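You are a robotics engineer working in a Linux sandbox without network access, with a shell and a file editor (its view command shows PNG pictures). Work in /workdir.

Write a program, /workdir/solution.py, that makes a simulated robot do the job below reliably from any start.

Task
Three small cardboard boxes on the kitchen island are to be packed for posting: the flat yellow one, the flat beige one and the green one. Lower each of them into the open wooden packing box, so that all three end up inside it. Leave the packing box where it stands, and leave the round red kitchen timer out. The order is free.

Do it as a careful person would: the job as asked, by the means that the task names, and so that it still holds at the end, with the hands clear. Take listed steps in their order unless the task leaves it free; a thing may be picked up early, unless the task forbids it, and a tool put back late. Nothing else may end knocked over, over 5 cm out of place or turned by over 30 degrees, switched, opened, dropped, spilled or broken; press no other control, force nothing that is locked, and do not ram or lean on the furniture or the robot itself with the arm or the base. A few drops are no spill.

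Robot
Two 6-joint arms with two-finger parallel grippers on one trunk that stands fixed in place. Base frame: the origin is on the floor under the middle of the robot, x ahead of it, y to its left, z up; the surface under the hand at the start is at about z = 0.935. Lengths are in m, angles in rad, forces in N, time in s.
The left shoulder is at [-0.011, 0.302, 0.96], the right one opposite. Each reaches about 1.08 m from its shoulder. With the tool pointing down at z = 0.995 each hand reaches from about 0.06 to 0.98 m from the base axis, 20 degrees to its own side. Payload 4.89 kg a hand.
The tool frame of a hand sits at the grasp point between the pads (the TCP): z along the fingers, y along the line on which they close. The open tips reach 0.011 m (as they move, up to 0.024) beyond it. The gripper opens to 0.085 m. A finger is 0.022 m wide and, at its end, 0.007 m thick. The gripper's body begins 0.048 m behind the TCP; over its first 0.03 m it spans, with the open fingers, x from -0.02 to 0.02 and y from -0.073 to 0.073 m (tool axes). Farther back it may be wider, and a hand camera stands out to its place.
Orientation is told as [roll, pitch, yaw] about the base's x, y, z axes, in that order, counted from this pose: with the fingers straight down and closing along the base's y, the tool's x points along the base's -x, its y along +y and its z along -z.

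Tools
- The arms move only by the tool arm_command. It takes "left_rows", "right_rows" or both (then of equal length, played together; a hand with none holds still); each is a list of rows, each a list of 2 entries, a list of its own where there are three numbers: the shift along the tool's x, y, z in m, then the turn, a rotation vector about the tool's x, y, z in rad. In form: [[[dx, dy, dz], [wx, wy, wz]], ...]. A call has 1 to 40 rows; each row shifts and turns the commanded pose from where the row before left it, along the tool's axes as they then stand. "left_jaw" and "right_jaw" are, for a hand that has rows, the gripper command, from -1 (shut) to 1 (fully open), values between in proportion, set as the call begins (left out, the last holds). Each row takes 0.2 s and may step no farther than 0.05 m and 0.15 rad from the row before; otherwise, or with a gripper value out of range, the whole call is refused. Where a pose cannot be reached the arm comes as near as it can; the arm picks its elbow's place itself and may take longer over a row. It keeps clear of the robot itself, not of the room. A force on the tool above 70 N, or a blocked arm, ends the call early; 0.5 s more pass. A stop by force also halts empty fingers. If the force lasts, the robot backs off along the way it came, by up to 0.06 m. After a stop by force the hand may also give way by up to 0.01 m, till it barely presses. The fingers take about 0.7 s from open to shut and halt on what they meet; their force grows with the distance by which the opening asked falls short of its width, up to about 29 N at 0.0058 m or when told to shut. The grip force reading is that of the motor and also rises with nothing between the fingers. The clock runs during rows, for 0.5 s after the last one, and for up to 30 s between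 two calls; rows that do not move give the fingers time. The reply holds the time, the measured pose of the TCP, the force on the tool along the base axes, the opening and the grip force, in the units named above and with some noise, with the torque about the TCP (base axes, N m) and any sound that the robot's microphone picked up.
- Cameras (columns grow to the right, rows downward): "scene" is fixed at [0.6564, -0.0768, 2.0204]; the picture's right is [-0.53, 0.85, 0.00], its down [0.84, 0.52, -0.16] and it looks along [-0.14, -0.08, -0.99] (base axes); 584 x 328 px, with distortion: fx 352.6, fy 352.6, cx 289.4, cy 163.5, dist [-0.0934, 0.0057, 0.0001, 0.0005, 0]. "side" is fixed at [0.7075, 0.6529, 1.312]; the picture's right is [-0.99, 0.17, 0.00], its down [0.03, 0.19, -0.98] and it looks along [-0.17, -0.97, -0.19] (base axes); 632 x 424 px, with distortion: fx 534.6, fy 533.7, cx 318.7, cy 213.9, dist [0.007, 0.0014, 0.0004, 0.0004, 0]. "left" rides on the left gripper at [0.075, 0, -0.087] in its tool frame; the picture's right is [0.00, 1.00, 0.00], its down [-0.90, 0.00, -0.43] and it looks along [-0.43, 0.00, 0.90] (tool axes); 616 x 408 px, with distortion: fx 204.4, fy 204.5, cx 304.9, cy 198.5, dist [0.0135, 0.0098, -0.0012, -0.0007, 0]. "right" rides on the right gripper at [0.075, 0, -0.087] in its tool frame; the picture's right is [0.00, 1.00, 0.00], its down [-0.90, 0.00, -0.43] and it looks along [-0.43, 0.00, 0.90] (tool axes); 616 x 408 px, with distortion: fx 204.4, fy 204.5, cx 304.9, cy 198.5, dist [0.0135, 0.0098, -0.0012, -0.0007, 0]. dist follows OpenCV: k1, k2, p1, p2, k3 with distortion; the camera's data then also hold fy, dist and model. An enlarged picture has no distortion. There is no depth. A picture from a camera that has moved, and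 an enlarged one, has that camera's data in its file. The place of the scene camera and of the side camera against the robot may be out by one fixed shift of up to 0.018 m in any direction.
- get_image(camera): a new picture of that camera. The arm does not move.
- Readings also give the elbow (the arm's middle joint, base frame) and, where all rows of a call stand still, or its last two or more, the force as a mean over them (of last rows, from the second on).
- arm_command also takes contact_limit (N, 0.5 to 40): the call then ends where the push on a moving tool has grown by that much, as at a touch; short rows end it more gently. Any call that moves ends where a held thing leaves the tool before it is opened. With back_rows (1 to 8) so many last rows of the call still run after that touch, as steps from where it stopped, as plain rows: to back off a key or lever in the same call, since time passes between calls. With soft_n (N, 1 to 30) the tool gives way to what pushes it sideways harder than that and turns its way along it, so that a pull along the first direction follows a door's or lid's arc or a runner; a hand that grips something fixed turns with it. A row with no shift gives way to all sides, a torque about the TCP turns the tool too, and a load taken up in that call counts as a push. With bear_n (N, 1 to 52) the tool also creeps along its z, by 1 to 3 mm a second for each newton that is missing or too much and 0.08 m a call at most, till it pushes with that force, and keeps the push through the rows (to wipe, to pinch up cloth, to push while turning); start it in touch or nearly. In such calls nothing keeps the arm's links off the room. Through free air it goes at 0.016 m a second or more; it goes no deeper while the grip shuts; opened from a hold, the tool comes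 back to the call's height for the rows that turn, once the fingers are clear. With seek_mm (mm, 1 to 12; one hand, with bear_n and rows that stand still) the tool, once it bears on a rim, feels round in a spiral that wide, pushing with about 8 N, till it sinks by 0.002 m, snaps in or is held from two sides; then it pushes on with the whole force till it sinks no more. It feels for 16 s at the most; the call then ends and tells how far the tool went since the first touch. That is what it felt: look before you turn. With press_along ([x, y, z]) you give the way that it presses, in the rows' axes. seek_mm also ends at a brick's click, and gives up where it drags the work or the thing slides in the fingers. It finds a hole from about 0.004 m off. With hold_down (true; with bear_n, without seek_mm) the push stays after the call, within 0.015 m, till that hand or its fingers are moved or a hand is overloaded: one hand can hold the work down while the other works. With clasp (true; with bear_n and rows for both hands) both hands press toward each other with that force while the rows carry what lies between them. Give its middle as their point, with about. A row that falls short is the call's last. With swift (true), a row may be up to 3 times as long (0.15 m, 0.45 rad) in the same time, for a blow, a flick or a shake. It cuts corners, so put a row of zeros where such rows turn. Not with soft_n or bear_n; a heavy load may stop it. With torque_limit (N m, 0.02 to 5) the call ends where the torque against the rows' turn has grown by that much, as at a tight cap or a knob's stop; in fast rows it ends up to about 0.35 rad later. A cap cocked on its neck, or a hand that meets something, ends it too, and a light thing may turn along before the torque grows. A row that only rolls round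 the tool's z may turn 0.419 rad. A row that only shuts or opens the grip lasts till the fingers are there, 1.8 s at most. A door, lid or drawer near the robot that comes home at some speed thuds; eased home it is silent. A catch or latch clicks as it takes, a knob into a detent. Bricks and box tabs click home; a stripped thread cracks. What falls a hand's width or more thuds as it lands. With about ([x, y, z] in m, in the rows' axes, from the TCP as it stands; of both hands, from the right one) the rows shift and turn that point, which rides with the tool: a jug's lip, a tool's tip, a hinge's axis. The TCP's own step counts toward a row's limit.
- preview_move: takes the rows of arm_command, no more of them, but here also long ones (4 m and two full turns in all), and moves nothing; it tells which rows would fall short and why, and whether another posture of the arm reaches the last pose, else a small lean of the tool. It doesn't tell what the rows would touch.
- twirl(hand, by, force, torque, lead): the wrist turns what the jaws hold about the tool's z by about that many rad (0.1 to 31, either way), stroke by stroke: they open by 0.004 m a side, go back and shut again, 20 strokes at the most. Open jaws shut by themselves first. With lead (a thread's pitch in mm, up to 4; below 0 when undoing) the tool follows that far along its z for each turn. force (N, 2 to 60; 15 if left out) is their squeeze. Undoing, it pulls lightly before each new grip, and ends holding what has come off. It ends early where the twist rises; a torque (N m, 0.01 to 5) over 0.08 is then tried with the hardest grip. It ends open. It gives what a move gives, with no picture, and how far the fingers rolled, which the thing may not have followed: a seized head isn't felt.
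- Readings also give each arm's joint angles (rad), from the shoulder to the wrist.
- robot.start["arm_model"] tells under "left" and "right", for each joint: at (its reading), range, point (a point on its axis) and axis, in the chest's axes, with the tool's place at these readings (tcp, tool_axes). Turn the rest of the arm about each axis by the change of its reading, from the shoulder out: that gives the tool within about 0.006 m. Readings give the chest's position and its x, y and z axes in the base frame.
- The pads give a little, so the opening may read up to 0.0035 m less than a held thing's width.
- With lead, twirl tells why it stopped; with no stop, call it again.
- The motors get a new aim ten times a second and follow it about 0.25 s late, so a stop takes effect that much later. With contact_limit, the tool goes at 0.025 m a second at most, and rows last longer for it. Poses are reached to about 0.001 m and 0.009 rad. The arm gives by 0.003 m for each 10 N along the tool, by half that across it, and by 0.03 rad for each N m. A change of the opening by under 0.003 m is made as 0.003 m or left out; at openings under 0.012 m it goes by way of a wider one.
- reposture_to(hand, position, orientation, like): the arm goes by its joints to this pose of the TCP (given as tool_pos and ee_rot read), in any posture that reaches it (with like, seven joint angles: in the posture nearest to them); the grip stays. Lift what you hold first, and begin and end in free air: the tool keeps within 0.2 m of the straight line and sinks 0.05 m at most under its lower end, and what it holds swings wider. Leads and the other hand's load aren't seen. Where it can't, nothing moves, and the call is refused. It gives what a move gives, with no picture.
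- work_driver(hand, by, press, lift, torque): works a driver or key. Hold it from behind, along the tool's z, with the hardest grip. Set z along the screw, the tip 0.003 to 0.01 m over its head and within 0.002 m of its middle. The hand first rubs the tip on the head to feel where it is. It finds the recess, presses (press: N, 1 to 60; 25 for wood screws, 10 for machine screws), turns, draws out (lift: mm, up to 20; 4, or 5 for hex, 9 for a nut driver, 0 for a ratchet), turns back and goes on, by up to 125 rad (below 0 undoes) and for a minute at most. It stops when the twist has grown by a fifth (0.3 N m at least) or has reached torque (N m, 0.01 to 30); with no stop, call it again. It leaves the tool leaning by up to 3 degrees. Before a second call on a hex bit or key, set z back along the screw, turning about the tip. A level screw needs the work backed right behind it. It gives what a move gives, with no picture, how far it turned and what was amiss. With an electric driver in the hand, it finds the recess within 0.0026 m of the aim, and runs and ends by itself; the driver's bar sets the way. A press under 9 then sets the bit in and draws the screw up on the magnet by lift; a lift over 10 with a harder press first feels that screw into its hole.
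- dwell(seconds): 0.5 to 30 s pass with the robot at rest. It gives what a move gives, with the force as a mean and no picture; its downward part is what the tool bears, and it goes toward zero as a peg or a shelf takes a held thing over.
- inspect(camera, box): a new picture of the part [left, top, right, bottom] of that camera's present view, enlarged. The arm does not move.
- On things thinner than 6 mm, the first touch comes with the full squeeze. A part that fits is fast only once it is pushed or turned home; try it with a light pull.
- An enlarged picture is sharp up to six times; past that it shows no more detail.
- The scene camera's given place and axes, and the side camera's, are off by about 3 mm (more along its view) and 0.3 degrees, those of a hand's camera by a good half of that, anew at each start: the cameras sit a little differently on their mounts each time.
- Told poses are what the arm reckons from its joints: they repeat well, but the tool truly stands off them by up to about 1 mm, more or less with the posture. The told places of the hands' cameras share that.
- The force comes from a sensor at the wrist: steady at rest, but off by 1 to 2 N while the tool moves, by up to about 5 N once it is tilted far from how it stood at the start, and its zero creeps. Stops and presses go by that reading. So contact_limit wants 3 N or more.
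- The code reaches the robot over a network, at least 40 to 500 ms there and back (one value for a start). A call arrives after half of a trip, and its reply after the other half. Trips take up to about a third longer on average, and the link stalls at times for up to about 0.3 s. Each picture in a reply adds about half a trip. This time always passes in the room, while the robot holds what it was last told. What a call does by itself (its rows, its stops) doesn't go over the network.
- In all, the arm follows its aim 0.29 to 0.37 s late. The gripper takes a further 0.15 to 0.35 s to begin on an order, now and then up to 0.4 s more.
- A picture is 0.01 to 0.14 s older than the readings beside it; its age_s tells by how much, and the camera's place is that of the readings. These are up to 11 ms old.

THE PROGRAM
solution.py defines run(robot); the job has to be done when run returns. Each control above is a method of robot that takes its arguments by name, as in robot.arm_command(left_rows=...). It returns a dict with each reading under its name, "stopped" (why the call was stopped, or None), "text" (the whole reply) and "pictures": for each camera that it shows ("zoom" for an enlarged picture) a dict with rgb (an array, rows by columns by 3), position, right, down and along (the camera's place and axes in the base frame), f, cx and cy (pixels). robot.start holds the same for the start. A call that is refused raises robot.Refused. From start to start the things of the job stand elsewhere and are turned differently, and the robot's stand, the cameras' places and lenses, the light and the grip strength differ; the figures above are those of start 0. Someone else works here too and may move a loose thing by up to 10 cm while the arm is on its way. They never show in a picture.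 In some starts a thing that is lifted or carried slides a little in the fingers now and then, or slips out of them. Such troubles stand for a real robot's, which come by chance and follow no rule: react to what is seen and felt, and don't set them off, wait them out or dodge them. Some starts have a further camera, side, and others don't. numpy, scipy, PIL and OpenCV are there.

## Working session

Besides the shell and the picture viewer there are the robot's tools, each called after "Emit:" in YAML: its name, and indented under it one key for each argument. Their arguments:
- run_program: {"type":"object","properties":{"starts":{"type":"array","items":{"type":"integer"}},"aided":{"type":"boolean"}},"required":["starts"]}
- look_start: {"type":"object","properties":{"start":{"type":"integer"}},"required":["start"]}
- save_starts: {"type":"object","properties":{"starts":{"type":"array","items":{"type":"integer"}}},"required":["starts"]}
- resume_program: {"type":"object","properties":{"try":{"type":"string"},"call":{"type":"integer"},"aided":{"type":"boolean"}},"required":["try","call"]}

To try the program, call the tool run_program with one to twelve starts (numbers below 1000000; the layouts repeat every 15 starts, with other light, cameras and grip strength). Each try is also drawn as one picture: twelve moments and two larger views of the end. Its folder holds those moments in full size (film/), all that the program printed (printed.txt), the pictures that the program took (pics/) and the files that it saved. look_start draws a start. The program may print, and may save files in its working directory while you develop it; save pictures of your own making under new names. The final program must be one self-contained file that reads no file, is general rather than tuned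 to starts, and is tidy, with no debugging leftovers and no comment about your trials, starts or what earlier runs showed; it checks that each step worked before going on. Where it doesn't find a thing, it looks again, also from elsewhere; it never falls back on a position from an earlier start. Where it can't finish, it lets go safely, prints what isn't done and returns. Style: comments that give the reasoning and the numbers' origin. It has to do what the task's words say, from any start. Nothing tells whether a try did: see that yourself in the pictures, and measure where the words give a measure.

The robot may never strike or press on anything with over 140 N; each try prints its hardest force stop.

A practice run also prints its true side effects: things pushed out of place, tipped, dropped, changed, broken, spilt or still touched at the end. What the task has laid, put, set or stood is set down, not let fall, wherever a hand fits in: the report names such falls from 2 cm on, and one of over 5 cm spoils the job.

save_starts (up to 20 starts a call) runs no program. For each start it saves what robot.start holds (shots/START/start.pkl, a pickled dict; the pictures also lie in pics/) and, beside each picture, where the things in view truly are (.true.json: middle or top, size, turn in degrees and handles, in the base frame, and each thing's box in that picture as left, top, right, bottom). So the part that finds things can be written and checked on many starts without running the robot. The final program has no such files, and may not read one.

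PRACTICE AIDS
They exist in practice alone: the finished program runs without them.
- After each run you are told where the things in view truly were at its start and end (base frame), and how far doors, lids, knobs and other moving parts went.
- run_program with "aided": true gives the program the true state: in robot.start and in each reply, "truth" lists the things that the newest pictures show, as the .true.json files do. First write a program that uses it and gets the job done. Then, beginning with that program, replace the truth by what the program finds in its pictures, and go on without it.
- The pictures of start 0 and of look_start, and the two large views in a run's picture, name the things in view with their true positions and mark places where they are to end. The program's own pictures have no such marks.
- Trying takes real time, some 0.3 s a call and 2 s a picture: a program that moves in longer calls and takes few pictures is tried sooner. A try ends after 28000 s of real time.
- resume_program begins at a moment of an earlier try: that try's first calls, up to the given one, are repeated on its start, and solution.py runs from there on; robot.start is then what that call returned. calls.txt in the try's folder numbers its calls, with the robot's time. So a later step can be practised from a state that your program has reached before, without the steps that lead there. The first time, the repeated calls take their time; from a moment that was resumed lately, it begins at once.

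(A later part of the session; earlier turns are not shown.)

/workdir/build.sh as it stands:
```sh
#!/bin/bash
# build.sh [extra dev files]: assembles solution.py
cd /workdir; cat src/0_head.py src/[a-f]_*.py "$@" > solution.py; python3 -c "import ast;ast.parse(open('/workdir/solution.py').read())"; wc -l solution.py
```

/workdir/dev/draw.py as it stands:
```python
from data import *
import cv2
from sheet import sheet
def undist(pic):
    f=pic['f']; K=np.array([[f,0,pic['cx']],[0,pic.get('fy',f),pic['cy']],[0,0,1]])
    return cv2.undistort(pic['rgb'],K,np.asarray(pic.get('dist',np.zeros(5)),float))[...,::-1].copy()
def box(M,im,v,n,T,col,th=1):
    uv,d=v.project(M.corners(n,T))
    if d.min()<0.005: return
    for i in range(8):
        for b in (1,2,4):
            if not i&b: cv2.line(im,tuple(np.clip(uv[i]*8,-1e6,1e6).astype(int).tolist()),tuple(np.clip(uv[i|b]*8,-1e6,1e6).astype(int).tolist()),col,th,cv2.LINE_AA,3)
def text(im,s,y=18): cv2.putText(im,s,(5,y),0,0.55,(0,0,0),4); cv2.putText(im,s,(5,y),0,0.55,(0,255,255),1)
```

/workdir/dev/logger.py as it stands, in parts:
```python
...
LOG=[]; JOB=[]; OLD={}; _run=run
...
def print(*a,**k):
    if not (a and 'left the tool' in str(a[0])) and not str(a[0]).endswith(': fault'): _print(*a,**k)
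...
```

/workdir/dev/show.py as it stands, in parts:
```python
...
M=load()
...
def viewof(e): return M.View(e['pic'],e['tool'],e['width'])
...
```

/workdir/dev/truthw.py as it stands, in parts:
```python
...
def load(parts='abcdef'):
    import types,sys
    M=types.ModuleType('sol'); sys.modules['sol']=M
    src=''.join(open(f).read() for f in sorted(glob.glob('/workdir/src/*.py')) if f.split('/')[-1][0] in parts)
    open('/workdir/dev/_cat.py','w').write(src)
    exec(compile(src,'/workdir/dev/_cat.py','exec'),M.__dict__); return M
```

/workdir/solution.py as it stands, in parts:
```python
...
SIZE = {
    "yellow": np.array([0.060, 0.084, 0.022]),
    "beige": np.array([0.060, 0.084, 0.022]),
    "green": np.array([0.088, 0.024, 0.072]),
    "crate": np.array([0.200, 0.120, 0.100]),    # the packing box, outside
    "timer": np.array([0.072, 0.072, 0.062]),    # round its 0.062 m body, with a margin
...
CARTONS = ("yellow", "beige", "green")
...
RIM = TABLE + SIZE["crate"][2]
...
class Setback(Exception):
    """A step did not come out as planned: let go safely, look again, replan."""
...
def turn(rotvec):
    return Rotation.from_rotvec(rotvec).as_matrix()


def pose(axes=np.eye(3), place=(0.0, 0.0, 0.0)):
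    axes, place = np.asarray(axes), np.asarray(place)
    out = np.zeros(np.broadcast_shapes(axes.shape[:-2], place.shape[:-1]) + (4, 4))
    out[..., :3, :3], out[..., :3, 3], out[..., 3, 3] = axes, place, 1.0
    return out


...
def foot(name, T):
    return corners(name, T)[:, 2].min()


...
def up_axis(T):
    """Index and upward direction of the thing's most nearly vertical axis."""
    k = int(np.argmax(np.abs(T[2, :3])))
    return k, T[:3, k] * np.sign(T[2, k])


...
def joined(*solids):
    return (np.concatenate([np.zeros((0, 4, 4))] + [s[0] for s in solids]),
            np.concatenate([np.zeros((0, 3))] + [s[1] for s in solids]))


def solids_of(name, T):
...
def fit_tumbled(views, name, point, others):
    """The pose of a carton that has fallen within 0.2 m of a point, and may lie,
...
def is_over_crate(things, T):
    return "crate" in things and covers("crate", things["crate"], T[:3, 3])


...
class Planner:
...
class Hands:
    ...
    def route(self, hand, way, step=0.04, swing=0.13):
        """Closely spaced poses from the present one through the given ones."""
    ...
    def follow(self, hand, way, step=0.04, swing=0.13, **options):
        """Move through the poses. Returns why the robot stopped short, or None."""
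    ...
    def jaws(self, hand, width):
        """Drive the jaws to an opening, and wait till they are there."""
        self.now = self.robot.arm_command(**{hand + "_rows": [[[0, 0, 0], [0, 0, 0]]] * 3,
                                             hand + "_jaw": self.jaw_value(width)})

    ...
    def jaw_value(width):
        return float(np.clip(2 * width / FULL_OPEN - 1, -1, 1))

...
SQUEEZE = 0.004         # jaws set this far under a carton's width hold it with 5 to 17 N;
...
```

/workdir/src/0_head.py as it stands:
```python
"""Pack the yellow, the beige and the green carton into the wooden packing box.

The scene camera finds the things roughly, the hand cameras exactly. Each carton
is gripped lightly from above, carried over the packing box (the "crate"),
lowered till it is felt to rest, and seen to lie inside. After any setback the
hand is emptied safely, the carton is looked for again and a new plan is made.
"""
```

View /workdir/dev/m.png

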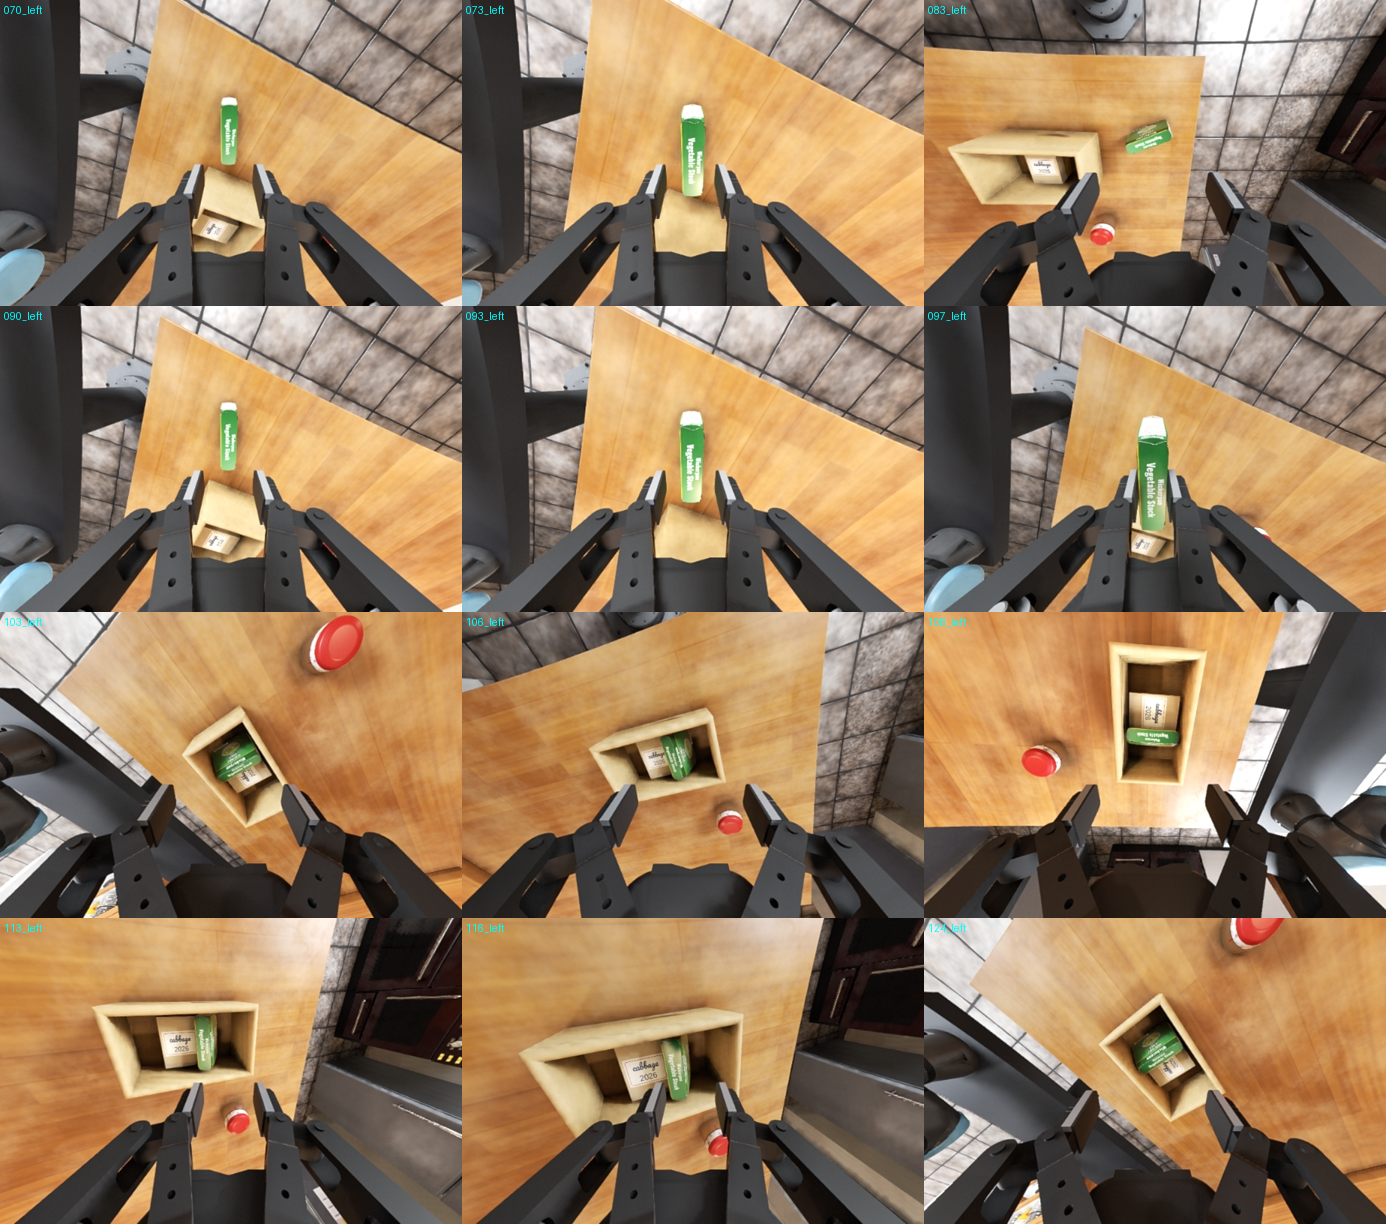

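```bash
cd /workdir && df -h . | tail -1; du -sh runs; ls runs/*/log.pkl | wc -l; cat dev/show.py dev/truthw.py dev/tfall.py; cat runs/024_start1008/pics/103_left.json | cut -c1-600; python3 - <<'E'
import pickle
L=pickle.load(open('/workdir/runs/023_start291/log.pkl','rb'))
for t in L[-2]['truth']: print({k:v for k,v in t.items() if k!='box'})
E
```

```text
/dev/vda        252G  6.1G   76G   8% /
4.5G	runs
116
# show.py run idx,idx ... : draws the beliefs on logged pictures
import sys; sys.path.insert(0,'/workdir/dev')
from draw import *
M=load()
COL={'crate':(255,255,255),'yellow':(0,255,255),'beige':(255,0,255),'green':(0,0,255),'timer':(255,0,0)}
def logof(run): return pickle.load(open(glob.glob(f'/workdir/runs/{run}*/log.pkl')[0],'rb'))
def viewof(e): return M.View(e['pic'],e['tool'],e['width'])
if __name__=='__main__':
    ims=[]
    for a in sys.argv[1:]:
        run,idx=a.split(':'); L=logof(run)
        for i in idx.split(','):
            e=L[int(i)]; im=undist(e['pic']); v=viewof(e)
            for n,T in e.get('belief',{}).items(): box(M,im,v,n,T,COL[n])
            text(im,f"{run} {i} {e['tag']}"); ims.append(im)
    sheet(ims,cols=min(3,len(ims)) if len(ims)!=4 else 2)
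import json,glob,pickle,numpy as np
def truth_things(things,M):
    out={}; seeds=[]
    for t in things:
        if 'size' not in t: continue
        T=M.pose(M.turn([0,0,np.radians(t['yaw'])]),t['centre'])
        if t['name']=='comb box': out['crate']=T
        elif t['name']=='stock cube box': out['green']=T
        elif t['name']=='seed box':
            if not any(np.allclose(T,s) for s in seeds): seeds.append(T)
        elif t['name']=='kitchen timer': T[2,3]=0.935+0.031; out['timer']=T
    seeds.sort(key=lambda T:T[0,3])
    for n,T in zip(('yellow','beige'),seeds): out[n]=T
    return out
def start_truth(i,M):
    th=[]
    for f in glob.glob(f'/workdir/shots/{i}/pics/*.true.json'): th+=json.load(open(f))['things']
    return truth_things(th,M)
def load(parts='abcdef'):
    import types,sys
    M=types.ModuleType('sol'); sys.modules['sol']=M
    src=''.join(open(f).read() for f in sorted(glob.glob('/workdir/src/*.py')) if f.split('/')[-1][0] in parts)
    open('/workdir/dev/_cat.py','w').write(src)
    exec(compile(src,'/workdir/dev/_cat.py','exec'),M.__dict__); return M
import sys,time; sys.path.insert(0,'/workdir/dev')
from show import *
from multiprocessing import Pool
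def cases():
    out=[]
    for f in sorted(glob.glob('/workdir/runs/01[45]_*/log.pkl')):
        L=pickle.load(open(f,'rb'))
        for c in sorted({e['case'] for e in L if 'case' in e}):
            es=[e for e in L if e.get('case')==c]
            if es: out.append((f.split('/')[-2][-3:],c,es))
    return out
CASES=cases()
def truth_of(es):
    name=es[0]['lost']; ts=[t for e in es for t in e['truth'] if t['name']==('stock cube box' if name=='green' else 'seed box')]
    return ts
def one(i):
    run,c,es=CASES[i]; name=es[0]['lost']; views=[viewof(e) for e in es]; b=es[0]['belief']
    t0=time.process_time(); f=M.fit_tumbled(views,name,es[0]['point'],M.joined(*[M.solids_of(n,T) for n,T in b.items()])); dt=time.process_time()-t0
    ts=truth_of(es)
    if not ts: return i,f,None,9,dt
    t=min(ts,key=lambda t:np.linalg.norm(t['centre']-f.pose[:3,3]))
    err=max(np.linalg.norm(t['centre']-f.pose[:3,3]),abs(M.top(name,f.pose)-t['foot_top_z'][1])/2)
    return i,f,t,err,dt
if __name__=='__main__':
    idx=[int(a) for a in sys.argv[1:]] or range(len(CASES)); ims=[]; good=[]
    with Pool(4) as P: res=P.map(one,idx)
    for i,f,t,err,dt in res:
        run,c,es=CASES[i]; name=es[0]['lost']
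        if err>0.005 or sys.argv[1:]:
            print(i,run,c,name,len(es),'err %.0f'%(err*1000),t and (t['tilt'],t['centre'][2]),'tilt %.0f'%np.degrees(np.arccos(min(1,M.up_axis(f.pose)[1][2]))),np.round([f.score,f.edges,f.colours,f.in_sight],2),'%.1fs'%dt)
            for e in es:
                im=undist(e['pic']); box(M,im,viewof(e),name,f.pose,(255,0,0)); text(im,f'{i} {name}'); ims.append(im[:300,100:516])
        else: good.append((f.score,f.edges,f.colours,f.in_sight,np.degrees(np.arccos(min(1,M.up_axis(f.pose)[1][2]))) if abs((t['tilt']+45)%90-45)<2 else 0,dt))
    if good: print(len(good),'good of',len(res),'min',np.min(good,0).round(2),'median',np.median(good,0).round(2),'max',np.max(good,0).round(2))
    if ims: sheet(ims[:24],cols=6 if len(ims)>9 else 3,size=(312,225) if len(ims)>9 else (416,300))
{"position": [0.6709, 0.2001, 1.2627], "right": [0.8111, -0.5849, 0.0006], "down": [-0.5287, -0.7327, 0.4286], "along": [-0.2503, -0.3478, -0.9035], "f": 204.4, "cx": 304.9, "cy": 198.5, "fy": 204.5, "dist": [0.0135, 0.0098, -0.0012, -0.0007, 0], "model": "radial", "age_s": 0.044}
{'name': 'seed box', 'centre': [0.897, -0.223, 0.956], 'size': [0.06, 0.084, 0.022], 'yaw': 171.0, 'tilt': 0, 'foot_top_z': [0.945, 0.967]}
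{'name': 'comb box', 'centre': [0.912, -0.223, 0.985], 'size': [0.2, 0.12, 0.1], 'yaw': -9.0, 'tilt': 0, 'foot_top_z': [0.935, 1.035]}
{'name': 'seed box', 'centre': [0.853, -0.216, 0.971], 'size': [0.06, 0.084, 0.022], 'yaw': 171.0, 'tilt': 34, 'foot_top_z': [0.945, 0.997]}
{'name': 'stock cube box', 'centre': [0.964, -0.228, 0.957], 'size': [0.088, 0.024, 0.072], 'yaw': 81.0, 'tilt': 90, 'foot_top_z': [0.945, 0.969]}
```

```bash
cd /workdir && cat > dev/faults.py <<'E'

# ---- development only: lets a carried carton fall near the crate while the hand moves, to practise the recovery
_RNG=[]; _WAY=[]; _LEFT={}
_carriage=Planner.carriage
def _c(self,grasp,held,goal):
    way=_carriage(self,grasp,held,goal); _WAY[:]=[way,grasp,held]; return way
Planner.carriage=_c
_move=Hands.move
def _m(self,hand,way,**o):
    if not _RNG or _RNG[0] is not self:
        rng=np.random.default_rng(int(abs(self.robot.start['pictures']['scene']['position'][0])*1e6)); _RNG[:]=[self,rng]
        _LEFT.update({n:int(rng.random()<FAULT_SHARE[n]) for n in CARTONS})
    if _WAY and way is _WAY[0] and _LEFT[_WAY[1].name] and is_over_crate(JOB[0].things,way[-1]) and not is_over_crate(JOB[0].things,way[0]):
        _,grasp,held=_WAY; _LEFT[grasp.name]-=1; C=np.linalg.inv(JOB[0].things['crate']); want=_RNG[1].uniform(*FAULT_RANGE)
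        poses=self.route(hand,way)[1:]
        out=[(np.abs((C@T@held)[:2,3])-SIZE['crate'][:2]/2).max() for T in poses]
        k=next((i for i,d in enumerate(out) if d<want and foot(grasp.name,poses[i]@held)>RIM+0.015),len(poses)-1)
        k=max(k-1,1)
        _move(self,hand,poses[:k])
        self.follow(hand,poses[k:k+3],**{hand+'_jaw':self.jaw_value(grasp.width+0.012)})
        if not QUIET: print('    FAULT',grasp.name,'pic',len(LOG))
        self.jaws(hand,grasp.width+0.012); self.jaws(hand,grasp.width-SQUEEZE)
        raise Setback('fault')
    return _move(self,hand,way,**o)
Hands.move=_m
FAULT_RANGE=(-0.06,-0.01); FAULT_SHARE={'yellow':0.3,'beige':0.3,'green':1}
QUIET=False
E
./build.sh dev/logger.py dev/faults.py; echo "TRIES=7" >> solution.py
cat > dev/t1008.py <<'E'
from show import *
from PIL import Image
def picture(run,n):
    d=f'/workdir/runs/{run}/pics/{n}'; j=json.load(open(d+'.json')); j['rgb']=np.array(Image.open(d+'.png').convert('RGB')); return j
def handview(run,n,width=0.085):
    p=picture(run,n); cam=np.array([p['right'],p['down'],p['along']]).T; own=np.array([[0,1,0],[-.9,0,-.43],[-.43,0,.9]]).T; own/=np.linalg.norm(own,axis=0)
    R=cam@own.T; return dict(pic=p,tool=M.pose(R,p['position']-R@(0.075,0,-0.087)),width=width)
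if __name__=='__main__':
    es=[handview('024_start1008',n) for n in ('103_left','106_left','108_left')]; views=[viewof(e) for e in es]
    rz=lambda a:M.turn(np.radians(a)*M.EZ)
    for tag,(dy,db) in dict(believed=(0.063,0.063),true=(0.059,0.049)).items():
        b=dict(crate=M.pose(rz(88),(0.609,0.064,0.985)),yellow=M.pose(rz(88),(0.607,dy,0.956)),beige=M.pose(rz(88),(0.608,db,0.978)))
        f=M.fit_tumbled(views,'green',np.array([0.6,0.11,1.05]),M.joined(*[M.solids_of(n,T) for n,T in b.items()]))
        print(tag,f.pose[:3,3].round(3),M.up_axis(f.pose)[0],np.degrees(np.arccos(M.up_axis(f.pose)[1][2])).round(),np.round([f.score,f.edges,f.colours,f.in_sight],2))
E
cd dev && python3 t1008.py
```

```text
1633 solution.py
believed [0.61  0.084 1.024] 2 20.0 [0.86 0.51 0.69 0.97]
true [0.609 0.094 0.988] 2 20.0 [1.06 0.66 0.8  0.92]
```

Emit:
run_program:
  starts: [300,301,302,303,304,305,306,307,308,309,310,311]
  aided: true

```text
start 300: the program ran to its end; ended at 754 s after 273 calls; force stops 0; side effects: cabbage seed box was dropped, not set down; picture: runs/025_start300/film.png
truly, at the start (base frame, m): seed box middle [0.59, -0.257, 0.946], turned -122.0 degrees; comb box middle [0.876, -0.198, 0.985], turned 0.0 degrees; seed box middle [0.687, -0.435, 0.946], turned -72.0 degrees; stock cube box middle [0.52, -0.025, 0.971], turned -134.0 degrees
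truly, at the end (base frame, m): seed box middle [0.873, -0.198, 0.956], turned 180.0 degrees; comb box middle [0.876, -0.198, 0.985], turned 0.0 degrees; seed box middle [0.824, -0.212, 1.006], turned 0.0 degrees; stock cube box middle [0.577, -0.023, 0.971], turned -141.0 degrees
truly, parts that move: dial turns from 0 (shut) to 355 (open) degrees: 0 at the start, 0 to 0 on the way, 0 at the end; island upper left drawer slides from 0 (shut) to 440 (open) mm: 0 at the start, 0 to 0 on the way, 0 at the end; island upper right drawer slides from 0 (shut) to 440 (open) mm: 0 at the start, 0 to 0 on the way, 0 at the end
    FAULT beige pic 9
    found 11 beige NOTHING
    found 15 beige NOTHING
    found 18 beige NOTHING
    ERR 21 look crate crate 7 mm tilt 0
    found 21 beige NOTHING
    found 24 beige NOTHING
    found 27 beige NOTHING
    found 30 beige NOTHING
    found 33 beige NOTHING
Setback with the beige box: the beige box is nowhere to be seen
    found 37 beige NOTHING
    found 40 beige NOTHING
    found 43 beige NOTHING
    found 46 beige NOTHING
    found 49 beige NOTHING
    found 52 beige NOTHING
    found 55 beige NOTHING
Setback with the beige box: the beige box is nowhere to be seen
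    FAULT green pic 60
    found 62 green (-0.336 0.189) z 0.971 up 2 tilt 0
Setback with the green box: it does not come to rest where it should
    found 72 green (-0.340 0.188) z 0.971 up 2 tilt 0
Setback with the green box: it does not come to rest where it should
    SLIP t 598.3 crate frame -0.335 0.182 z 1.115
    found 82 green (-0.313 0.183) z 0.971 up 2 tilt 0
    SLIP t 641.9 crate frame -0.313 0.176 z 1.079
    found 88 green (-0.311 0.177) z 0.971 up 2 tilt 0
    SLIP t 685.5 crate frame -0.313 0.175 z 1.114
    found 94 green (-0.311 0.180) z 0.971 up 2 tilt 0
    SLIP t 727.9 crate frame -0.291 0.177 z 1.067
    found 100 green (-0.303 0.178) z 0.971 up 2 tilt 0
Not done: the beige box is not seen inside the packing box; the green box is not seen inside the packing box.
t 751.8 pics 103 cpu 200

start 301: the program ran to its end; ended at 186 s after 70 calls; force stops 0; side effects: none; picture: runs/025_start301/film.png
truly, at the start (base frame, m): seed box middle [0.666, -0.064, 0.946], turned 154.0 degrees; comb box middle [0.549, 0.127, 0.985], turned -39.0 degrees; seed box middle [0.847, -0.252, 0.946], turned -35.0 degrees; stock cube box middle [0.498, 0.416, 0.971], turned -123.0 degrees
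truly, at the end (base frame, m): seed box middle [0.547, 0.127, 0.956], turned 141.0 degrees; comb box middle [0.549, 0.127, 0.985], turned -39.0 degrees; seed box middle [0.548, 0.126, 0.978], turned -39.0 degrees; stock cube box middle [0.512, 0.159, 0.981], turned -129.0 degrees
truly, parts that move: dial turns from 0 (shut) to 355 (open) degrees: 0 at the start, 0 to 0 on the way, 0 at the end; island upper left drawer slides from 0 (shut) to 440 (open) mm: 0 at the start, 0 to 0 on the way, 0 at the end
    SLIP t 119.4 crate frame 0.134 -0.088 z 1.136
    found 16 green (0.180 -0.137) z 0.971 up 2 tilt 0
    in hand 20 green [-4.  0.  2.] 7
All three boxes are inside the packing box.
t 185.9 pics 24 cpu 40

start 302: the program ran to its end; ended at 186 s after 73 calls; force stops 0; side effects: none; picture: runs/025_start302/film.png
truly, at the start (base frame, m): seed box middle [0.405, -0.134, 0.946], turned 67.0 degrees; comb box middle [0.456, 0.001, 0.985], turned -171.0 degrees; seed box middle [0.6, -0.337, 0.946], turned -128.0 degrees; stock cube box middle [0.46, 0.394, 0.971], turned -140.0 degrees
truly, at the end (base frame, m): seed box middle [0.455, 0.001, 0.956], turned 9.0 degrees; comb box middle [0.456, 0.001, 0.985], turned -171.0 degrees; seed box middle [0.454, 0.003, 0.978], turned -170.0 degrees; stock cube box middle [0.505, 0.01, 0.981], turned -81.0 degrees; pastry board middle [0.625, -0.735, 0.949], turned -90.0 degrees
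truly, parts that move: island upper left drawer slides from 0 (shut) to 440 (open) mm: 0 at the start, 0 to 0 on the way, 0 at the end; dial turns from 0 (shut) to 355 (open) degrees: 0 at the start, 0 to 0 on the way, 0 at the end; island upper right drawer slides from 0 (shut) to 440 (open) mm: 0 at the start, 0 to 0 on the way, 0 at the end
    FAULT green pic 14
    found 16 green (0.050 0.005) z 1.040 up 2 tilt 41
    in hand 20 green [-1.  0.  7.] 7
    in hand 21 green [ 2.  0. -7.] 7
All three boxes are inside the packing box.
t 186.2 pics 24 cpu 42

start 303: the program ran to its end; ended at 561 s after 200 calls; force stops 0; side effects: none; picture: runs/025_start303/film.png
truly, at the start (base frame, m): seed box middle [0.659, -0.128, 0.946], turned 72.0 degrees; comb box middle [0.609, 0.064, 0.985], turned 88.0 degrees; seed box middle [0.983, -0.4, 0.946], turned 178.0 degrees; stock cube box middle [0.552, 0.264, 0.971], turned -66.0 degrees
truly, at the end (base frame, m): seed box middle [0.607, 0.064, 0.956], turned -92.0 degrees; comb box middle [0.609, 0.064, 0.985], turned 88.0 degrees; seed box middle [0.61, 0.064, 0.978], turned -92.0 degrees; stock cube box middle [0.609, 0.064, 1.001], turned -2.0 degrees
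truly, parts that move: dial turns from 0 (shut) to 355 (open) degrees: 0 at the start, 0 to 0 on the way, 0 at the end; island upper left drawer slides from 0 (shut) to 440 (open) mm: 0 at the start, 0 to 0 on the way, 0 at the end
    FAULT yellow pic 4
    found 6 yellow (-0.178 -0.015) z 0.946 up 2 tilt 0
    plan beige staging
    SLIP t 142.1 crate frame -0.307 -0.198 z 1.089
    found 18 beige (-0.361 -0.262) z 0.946 up 2 tilt 0
    SLIP t 192.2 crate frame -0.292 -0.209 z 1.079
    found 25 beige (-0.358 -0.254) z 0.946 up 2 tilt 0
    SLIP t 291.8 crate frame 0.220 0.073 z 1.080
    found 36 green (0.211 0.070) z 0.971 up 2 tilt 0
    FAULT green pic 41
    found 43 green (0.098 0.018) z 1.071 up 2 tilt 0
    SLIP t 392.9 crate frame 0.146 -0.015 z 1.190
    found 49 green (0.188 -0.009) z 0.947 up 1 tilt 0
    SLIP t 442.2 crate frame 0.200 -0.025 z 1.053
    found 55 green (0.199 -0.024) z 0.947 up 1 tilt 0
    SLIP t 490.7 crate frame 0.200 -0.049 z 1.018
    found 61 green (0.199 -0.037) z 0.947 up 1 tilt 0
    in hand 66 green [-0.  0.  5.] 5
All three boxes are inside the packing box.
t 560.1 pics 69 cpu 122

start 304: the program ran to its end; ended at 216 s after 73 calls; force stops 0; side effects: none; picture: runs/025_start304/film.png
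truly, at the start (base frame, m): seed box middle [0.696, -0.175, 0.946], turned 35.0 degrees; comb box middle [0.721, 0.106, 0.985], turned 143.0 degrees; seed box middle [1.018, -0.343, 0.946], turned 117.0 degrees; stock cube box middle [0.854, 0.383, 0.971], turned 11.0 degrees
truly, at the end (base frame, m): seed box middle [0.719, 0.108, 0.956], turned -37.0 degrees; comb box middle [0.721, 0.106, 0.985], turned 143.0 degrees; seed box middle [0.707, 0.112, 0.978], turned 146.0 degrees; stock cube box middle [0.761, 0.074, 0.989], turned -43.0 degrees
truly, parts that move: island upper left drawer slides from 0 (shut) to 440 (open) mm: 0 at the start, 0 to 0 on the way, 0 at the end; dial turns from 0 (shut) to 355 (open) degrees: 0 at the start, 0 to 0 on the way, 0 at the end
    FAULT green pic 14
    found 16 green (-0.054 0.005) z 0.989 up 0 tilt 0
All three boxes are inside the packing box.
t 215.5 pics 24 cpu 42

start 305: the program ran to its end; ended at 311 s after 113 calls; force stops 0; side effects: none; picture: runs/025_start305/film.png
truly, at the start (base frame, m): seed box middle [0.426, -0.214, 0.946], turned -122.0 degrees; comb box middle [0.628, 0.097, 0.985], turned 61.0 degrees; seed box middle [0.738, -0.211, 0.946], turned 121.0 degrees; stock cube box middle [0.393, 0.393, 0.971], turned -35.0 degrees
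truly, at the end (base frame, m): seed box middle [0.627, 0.099, 0.956], turned 61.0 degrees; comb box middle [0.628, 0.097, 0.985], turned 61.0 degrees; seed box middle [0.628, 0.1, 0.978], turned 61.0 degrees; stock cube box middle [0.653, 0.143, 0.981], turned -28.0 degrees
truly, parts that move: island upper left drawer slides from 0 (shut) to 440 (open) mm: 0 at the start, 0 to 0 on the way, 0 at the end; dial turns from 0 (shut) to 355 (open) degrees: 0 at the start, 0 to 0 on the way, 0 at the end
    FAULT yellow pic 4
    found 6 yellow (-0.169 0.009) z 0.946 up 2 tilt 0
    SLIP t 185.6 crate frame 0.140 0.286 z 1.112
    found 22 green (0.142 0.293) z 0.971 up 2 tilt 0
    FAULT green pic 27
    found 29 green (0.055 0.005) z 1.042 up 2 tilt 45
All three boxes are inside the packing box.
t 310.6 pics 37 cpu 71

start 306: the program ran to its end; ended at 242 s after 87 calls; force stops 0; side effects: none; picture: runs/025_start306/film.png
truly, at the start (base frame, m): seed box middle [0.492, -0.316, 0.946], turned 112.0 degrees; comb box middle [0.912, -0.223, 0.985], turned -9.0 degrees; seed box middle [0.644, -0.354, 0.946], turned 99.0 degrees; stock cube box middle [0.522, -0.059, 0.971], turned 120.0 degrees
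truly, at the end (base frame, m): seed box middle [0.911, -0.225, 0.956], turned 171.0 degrees; comb box middle [0.912, -0.223, 0.985], turned -9.0 degrees; seed box middle [0.911, -0.225, 0.978], turned 171.0 degrees; stock cube box middle [0.908, -0.223, 1.001], turned -99.0 degrees
truly, parts that move: island upper left drawer slides from 0 (shut) to 440 (open) mm: 0 at the start, 0 to 0 on the way, 0 at the end; island upper right drawer slides from 0 (shut) to 440 (open) mm: 0 at the start, 0 to 0 on the way, 0 at the end; dial turns from 0 (shut) to 355 (open) degrees: 0 at the start, 0 to 0 on the way, 0 at the end
    121.1 ['heard: thud']
    FAULT green pic 14
    found 16 green (0.176 -0.013) z 0.947 up 1 tilt 0
    plan green staging
All three boxes are inside the packing box.
t 240.9 pics 29 cpu 49

start 307: the program ran to its end; ended at 247 s after 88 calls; force stops 0; side effects: none; picture: runs/025_start307/film.png
truly, at the start (base frame, m): seed box middle [0.626, -0.144, 0.946], turned -140.0 degrees; comb box middle [0.818, -0.154, 0.985], turned -15.0 degrees; seed box middle [0.992, -0.274, 0.946], turned -147.0 degrees; stock cube box middle [0.713, 0.341, 0.971], turned -63.0 degrees
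truly, at the end (base frame, m): seed box middle [0.819, -0.152, 0.956], turned 165.0 degrees; comb box middle [0.818, -0.154, 0.985], turned -15.0 degrees; seed box middle [0.821, -0.154, 0.978], turned 170.0 degrees; stock cube box middle [0.767, -0.142, 0.989], turned -14.0 degrees
truly, parts that move: dial turns from 0 (shut) to 355 (open) degrees: 0 at the start, 0 to 0 on the way, 0 at the end; island upper left drawer slides from 0 (shut) to 440 (open) mm: 0 at the start, 0 to 0 on the way, 0 at the end; island upper right drawer slides from 0 (shut) to 440 (open) mm: 0 at the start, 0 to 0 on the way, 0 at the end
    plan beige staging
    FAULT green pic 19
    found 21 green (0.053 0.003) z 0.989 up 0 tilt 0
All three boxes are inside the packing box.
t 246.1 pics 29 cpu 44

start 308: the program ran to its end; ended at 277 s after 101 calls; force stops 0; side effects: cabbage seed box was dropped, not set down; picture: runs/025_start308/film.png
truly, at the start (base frame, m): seed box middle [0.399, -0.387, 0.946], turned 21.0 degrees; comb box middle [0.66, 0.087, 0.985], turned -29.0 degrees; seed box middle [0.809, -0.286, 0.946], turned 113.0 degrees; stock cube box middle [0.48, 0.036, 0.971], turned -83.0 degrees
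truly, at the end (base frame, m): seed box middle [0.66, 0.089, 0.956], turned -29.0 degrees; comb box middle [0.66, 0.087, 0.985], turned -29.0 degrees; seed box middle [0.716, 0.063, 0.987], turned 59.0 degrees; stock cube box middle [0.614, 0.11, 0.981], turned -118.0 degrees; pastry board middle [0.625, -0.735, 0.949], turned -90.0 degrees
truly, parts that move: island upper right drawer slides from 0 (shut) to 440 (open) mm: 0 at the start, 0 to 0 on the way, 0 at the end; dial turns from 0 (shut) to 355 (open) degrees: 0 at the start, 0 to 0 on the way, 0 at the end; island upper left drawer slides from 0 (shut) to 440 (open) mm: 0 at the start, 0 to 0 on the way, 0 at the end
    FAULT beige pic 9
    found 11 beige NOTHING
    found 15 beige (-0.064 -0.008) z 0.986 up 1 tilt 28
Setback with the beige box: there is no way to take it and set it down
    found 18 beige (-0.064 -0.007) z 0.987 up 1 tilt 27
Setback with the beige box: there is no way to take it and set it down
    found 22 beige (-0.064 -0.006) z 0.986 up 1 tilt 27
    FAULT green pic 27
    found 29 green (0.071 0.056) z 1.071 up 2 tilt 0
Not done: the beige box fell into the packing box and could not be set down anew.
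t 277.1 pics 37 cpu 71

start 309: the program ran to its end; ended at 334 s after 123 calls; force stops 0; side effects: stock cube box was dropped, not set down; picture: runs/025_start309/film.png
truly, at the start (base frame, m): seed box middle [0.63, -0.379, 0.946], turned 70.0 degrees; comb box middle [0.663, -0.106, 0.985], turned 122.0 degrees; seed box middle [0.929, -0.148, 0.946], turned 76.0 degrees; stock cube box middle [0.503, -0.038, 0.971], turned 56.0 degrees
truly, at the end (base frame, m): seed box middle [0.661, -0.108, 0.956], turned 122.0 degrees; comb box middle [0.663, -0.106, 0.985], turned 122.0 degrees; seed box middle [0.662, -0.11, 0.978], turned 122.0 degrees; stock cube box middle [0.622, -0.04, 0.989], turned -55.0 degrees
truly, parts that move: island upper right drawer slides from 0 (shut) to 440 (open) mm: 0 at the start, 0 to 0 on the way, 0 at the end; dial turns from 0 (shut) to 355 (open) degrees: 0 at the start, 0 to 0 on the way, 0 at the end; island upper left drawer slides from 0 (shut) to 440 (open) mm: 0 at the start, 0 to 0 on the way, 0 at the end
    FAULT green pic 14
    found 16 green (0.070 0.001) z 0.989 up 0 tilt 0
    plan green drag [ 0.013 -0.02   0.   ]
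    found 22 green (0.071 -0.001) z 0.989 up 0 tilt 0
    plan green drag [ 0.012 -0.021  0.   ]
    found 27 green (0.072 -0.000) z 0.989 up 0 tilt 0
    plan green drag [ 0.012 -0.021  0.   ]
    found 32 green (0.074 -0.001) z 0.989 up 0 tilt 0
    plan green drag [ 0.012 -0.021  0.   ]
    found 37 green (0.074 -0.000) z 0.989 up 0 tilt 0
    plan green drag [ 0.012 -0.021  0.   ]
    found 42 green (0.075 -0.001) z 0.989 up 0 tilt 0
Not done: the green box fell into the packing box and could not be set down anew.
t 333.8 pics 44 cpu 74

start 310: the program ran to its end; ended at 252 s after 97 calls; force stops 0; side effects: stock cube box was dropped, not set down; picture: runs/025_start310/film.png
truly, at the start (base frame, m): seed box middle [0.553, -0.189, 0.946], turned 164.0 degrees; comb box middle [0.62, 0.045, 0.985], turned 33.0 degrees; seed box middle [0.821, -0.371, 0.946], turned 157.0 degrees; stock cube box middle [0.654, 0.413, 0.971], turned 138.0 degrees; dial middle [0.762, 0.2, 0.983], turned to 0.0 degrees (shut 0.0, open 355.0); kitchen timer middle [0.762, 0.2, 0.952], turned -90.0 degrees
truly, at the end (base frame, m): seed box middle [0.619, 0.043, 0.956], turned -147.0 degrees; comb box middle [0.62, 0.045, 0.985], turned 33.0 degrees; seed box middle [0.59, 0.023, 0.978], turned -146.0 degrees; stock cube box middle [0.655, 0.058, 0.978], turned -147.0 degrees
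truly, parts that move: dial turns from 0 (shut) to 355 (open) degrees: 0 at the start, 0 to 0 on the way, 0 at the end; island upper left drawer slides from 0 (shut) to 440 (open) mm: 0 at the start, 0 to 0 on the way, 0 at the end; island upper right drawer slides from 0 (shut) to 440 (open) mm: 0 at the start, 0 to 0 on the way, 0 at the end
    FAULT green pic 14
    found 16 green (0.079 -0.014) z 0.989 up 0 tilt 0
    ERR 18 look green green 21 mm tilt 0
    plan green drag [-0.022 -0.01   0.   ]
    found 23 green (0.078 -0.014) z 0.989 up 0 tilt 0
    plan green drag [-0.039 -0.017  0.   ]
    found 28 green (0.036 -0.008) z 0.995 up 1 tilt 29
    ERR 28 ring green 17 mm tilt 0
Setback with the green box: there is no way to take it and set it down
    found 31 green (0.036 -0.007) z 0.996 up 1 tilt 28
    ERR 31 ring green 18 mm tilt 0
Not done: the green box fell into the packing box and could not be set down anew.
t 249.3 pics 34 cpu 60

start 311: the program ran to its end; ended at 277 s after 108 calls; force stops 0; side effects: none; picture: runs/025_start311/film.png
truly, at the start (base frame, m): seed box middle [0.474, 0.153, 0.946], turned 148.0 degrees; comb box middle [0.866, 0.077, 0.985], turned -8.0 degrees; seed box middle [0.975, -0.063, 0.946], turned 149.0 degrees; stock cube box middle [0.559, 0.395, 0.971], turned 64.0 degrees
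truly, at the end (base frame, m): seed box middle [0.865, 0.076, 0.956], turned 172.0 degrees; comb box middle [0.866, 0.077, 0.985], turned -8.0 degrees; seed box middle [0.862, 0.077, 0.978], turned 172.0 degrees; stock cube box middle [0.863, 0.078, 1.001], turned 82.0 degrees
truly, parts that move: island upper left drawer slides from 0 (shut) to 440 (open) mm: 0 at the start, 0 to 0 on the way, 0 at the end; dial turns from 0 (shut) to 355 (open) degrees: 0 at the start, 0 to 0 on the way, 0 at the end
    FAULT beige pic 9
    found 11 beige (0.015 0.004) z 0.978 up 2 tilt 0
    167.4 ['heard: thud']
    FAULT green pic 21
    found 23 green (0.153 -0.044) z 0.947 up 1 tilt 0
    plan green drag [-0.057  0.002  0.   ]
    found 29 green (0.208 -0.039) z 0.947 up 1 tilt 0
    in hand 33 green [1. 0. 5.] 5
All three boxes are inside the packing box.
t 276.9 pics 36 cpu 65
```

```bash
cd /workdir && grep -h "SLIP t" runs/*/printed.txt | awk '{x=($6<0?-$6:$6); y=($7<0?-$7:$7); n++; if (x<0.1&&y<0.06) c++} END{print n" logged real slips, over the crate: "c+0}'; grep -l "left the tool" runs/*/printed.txt | wc -l; python3 dev/show.py 025_start300:9,10,11 025_start308:9,10,11 025_start310:26,27,28
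```

```text
33 logged real slips, over the crate: 1
24
```

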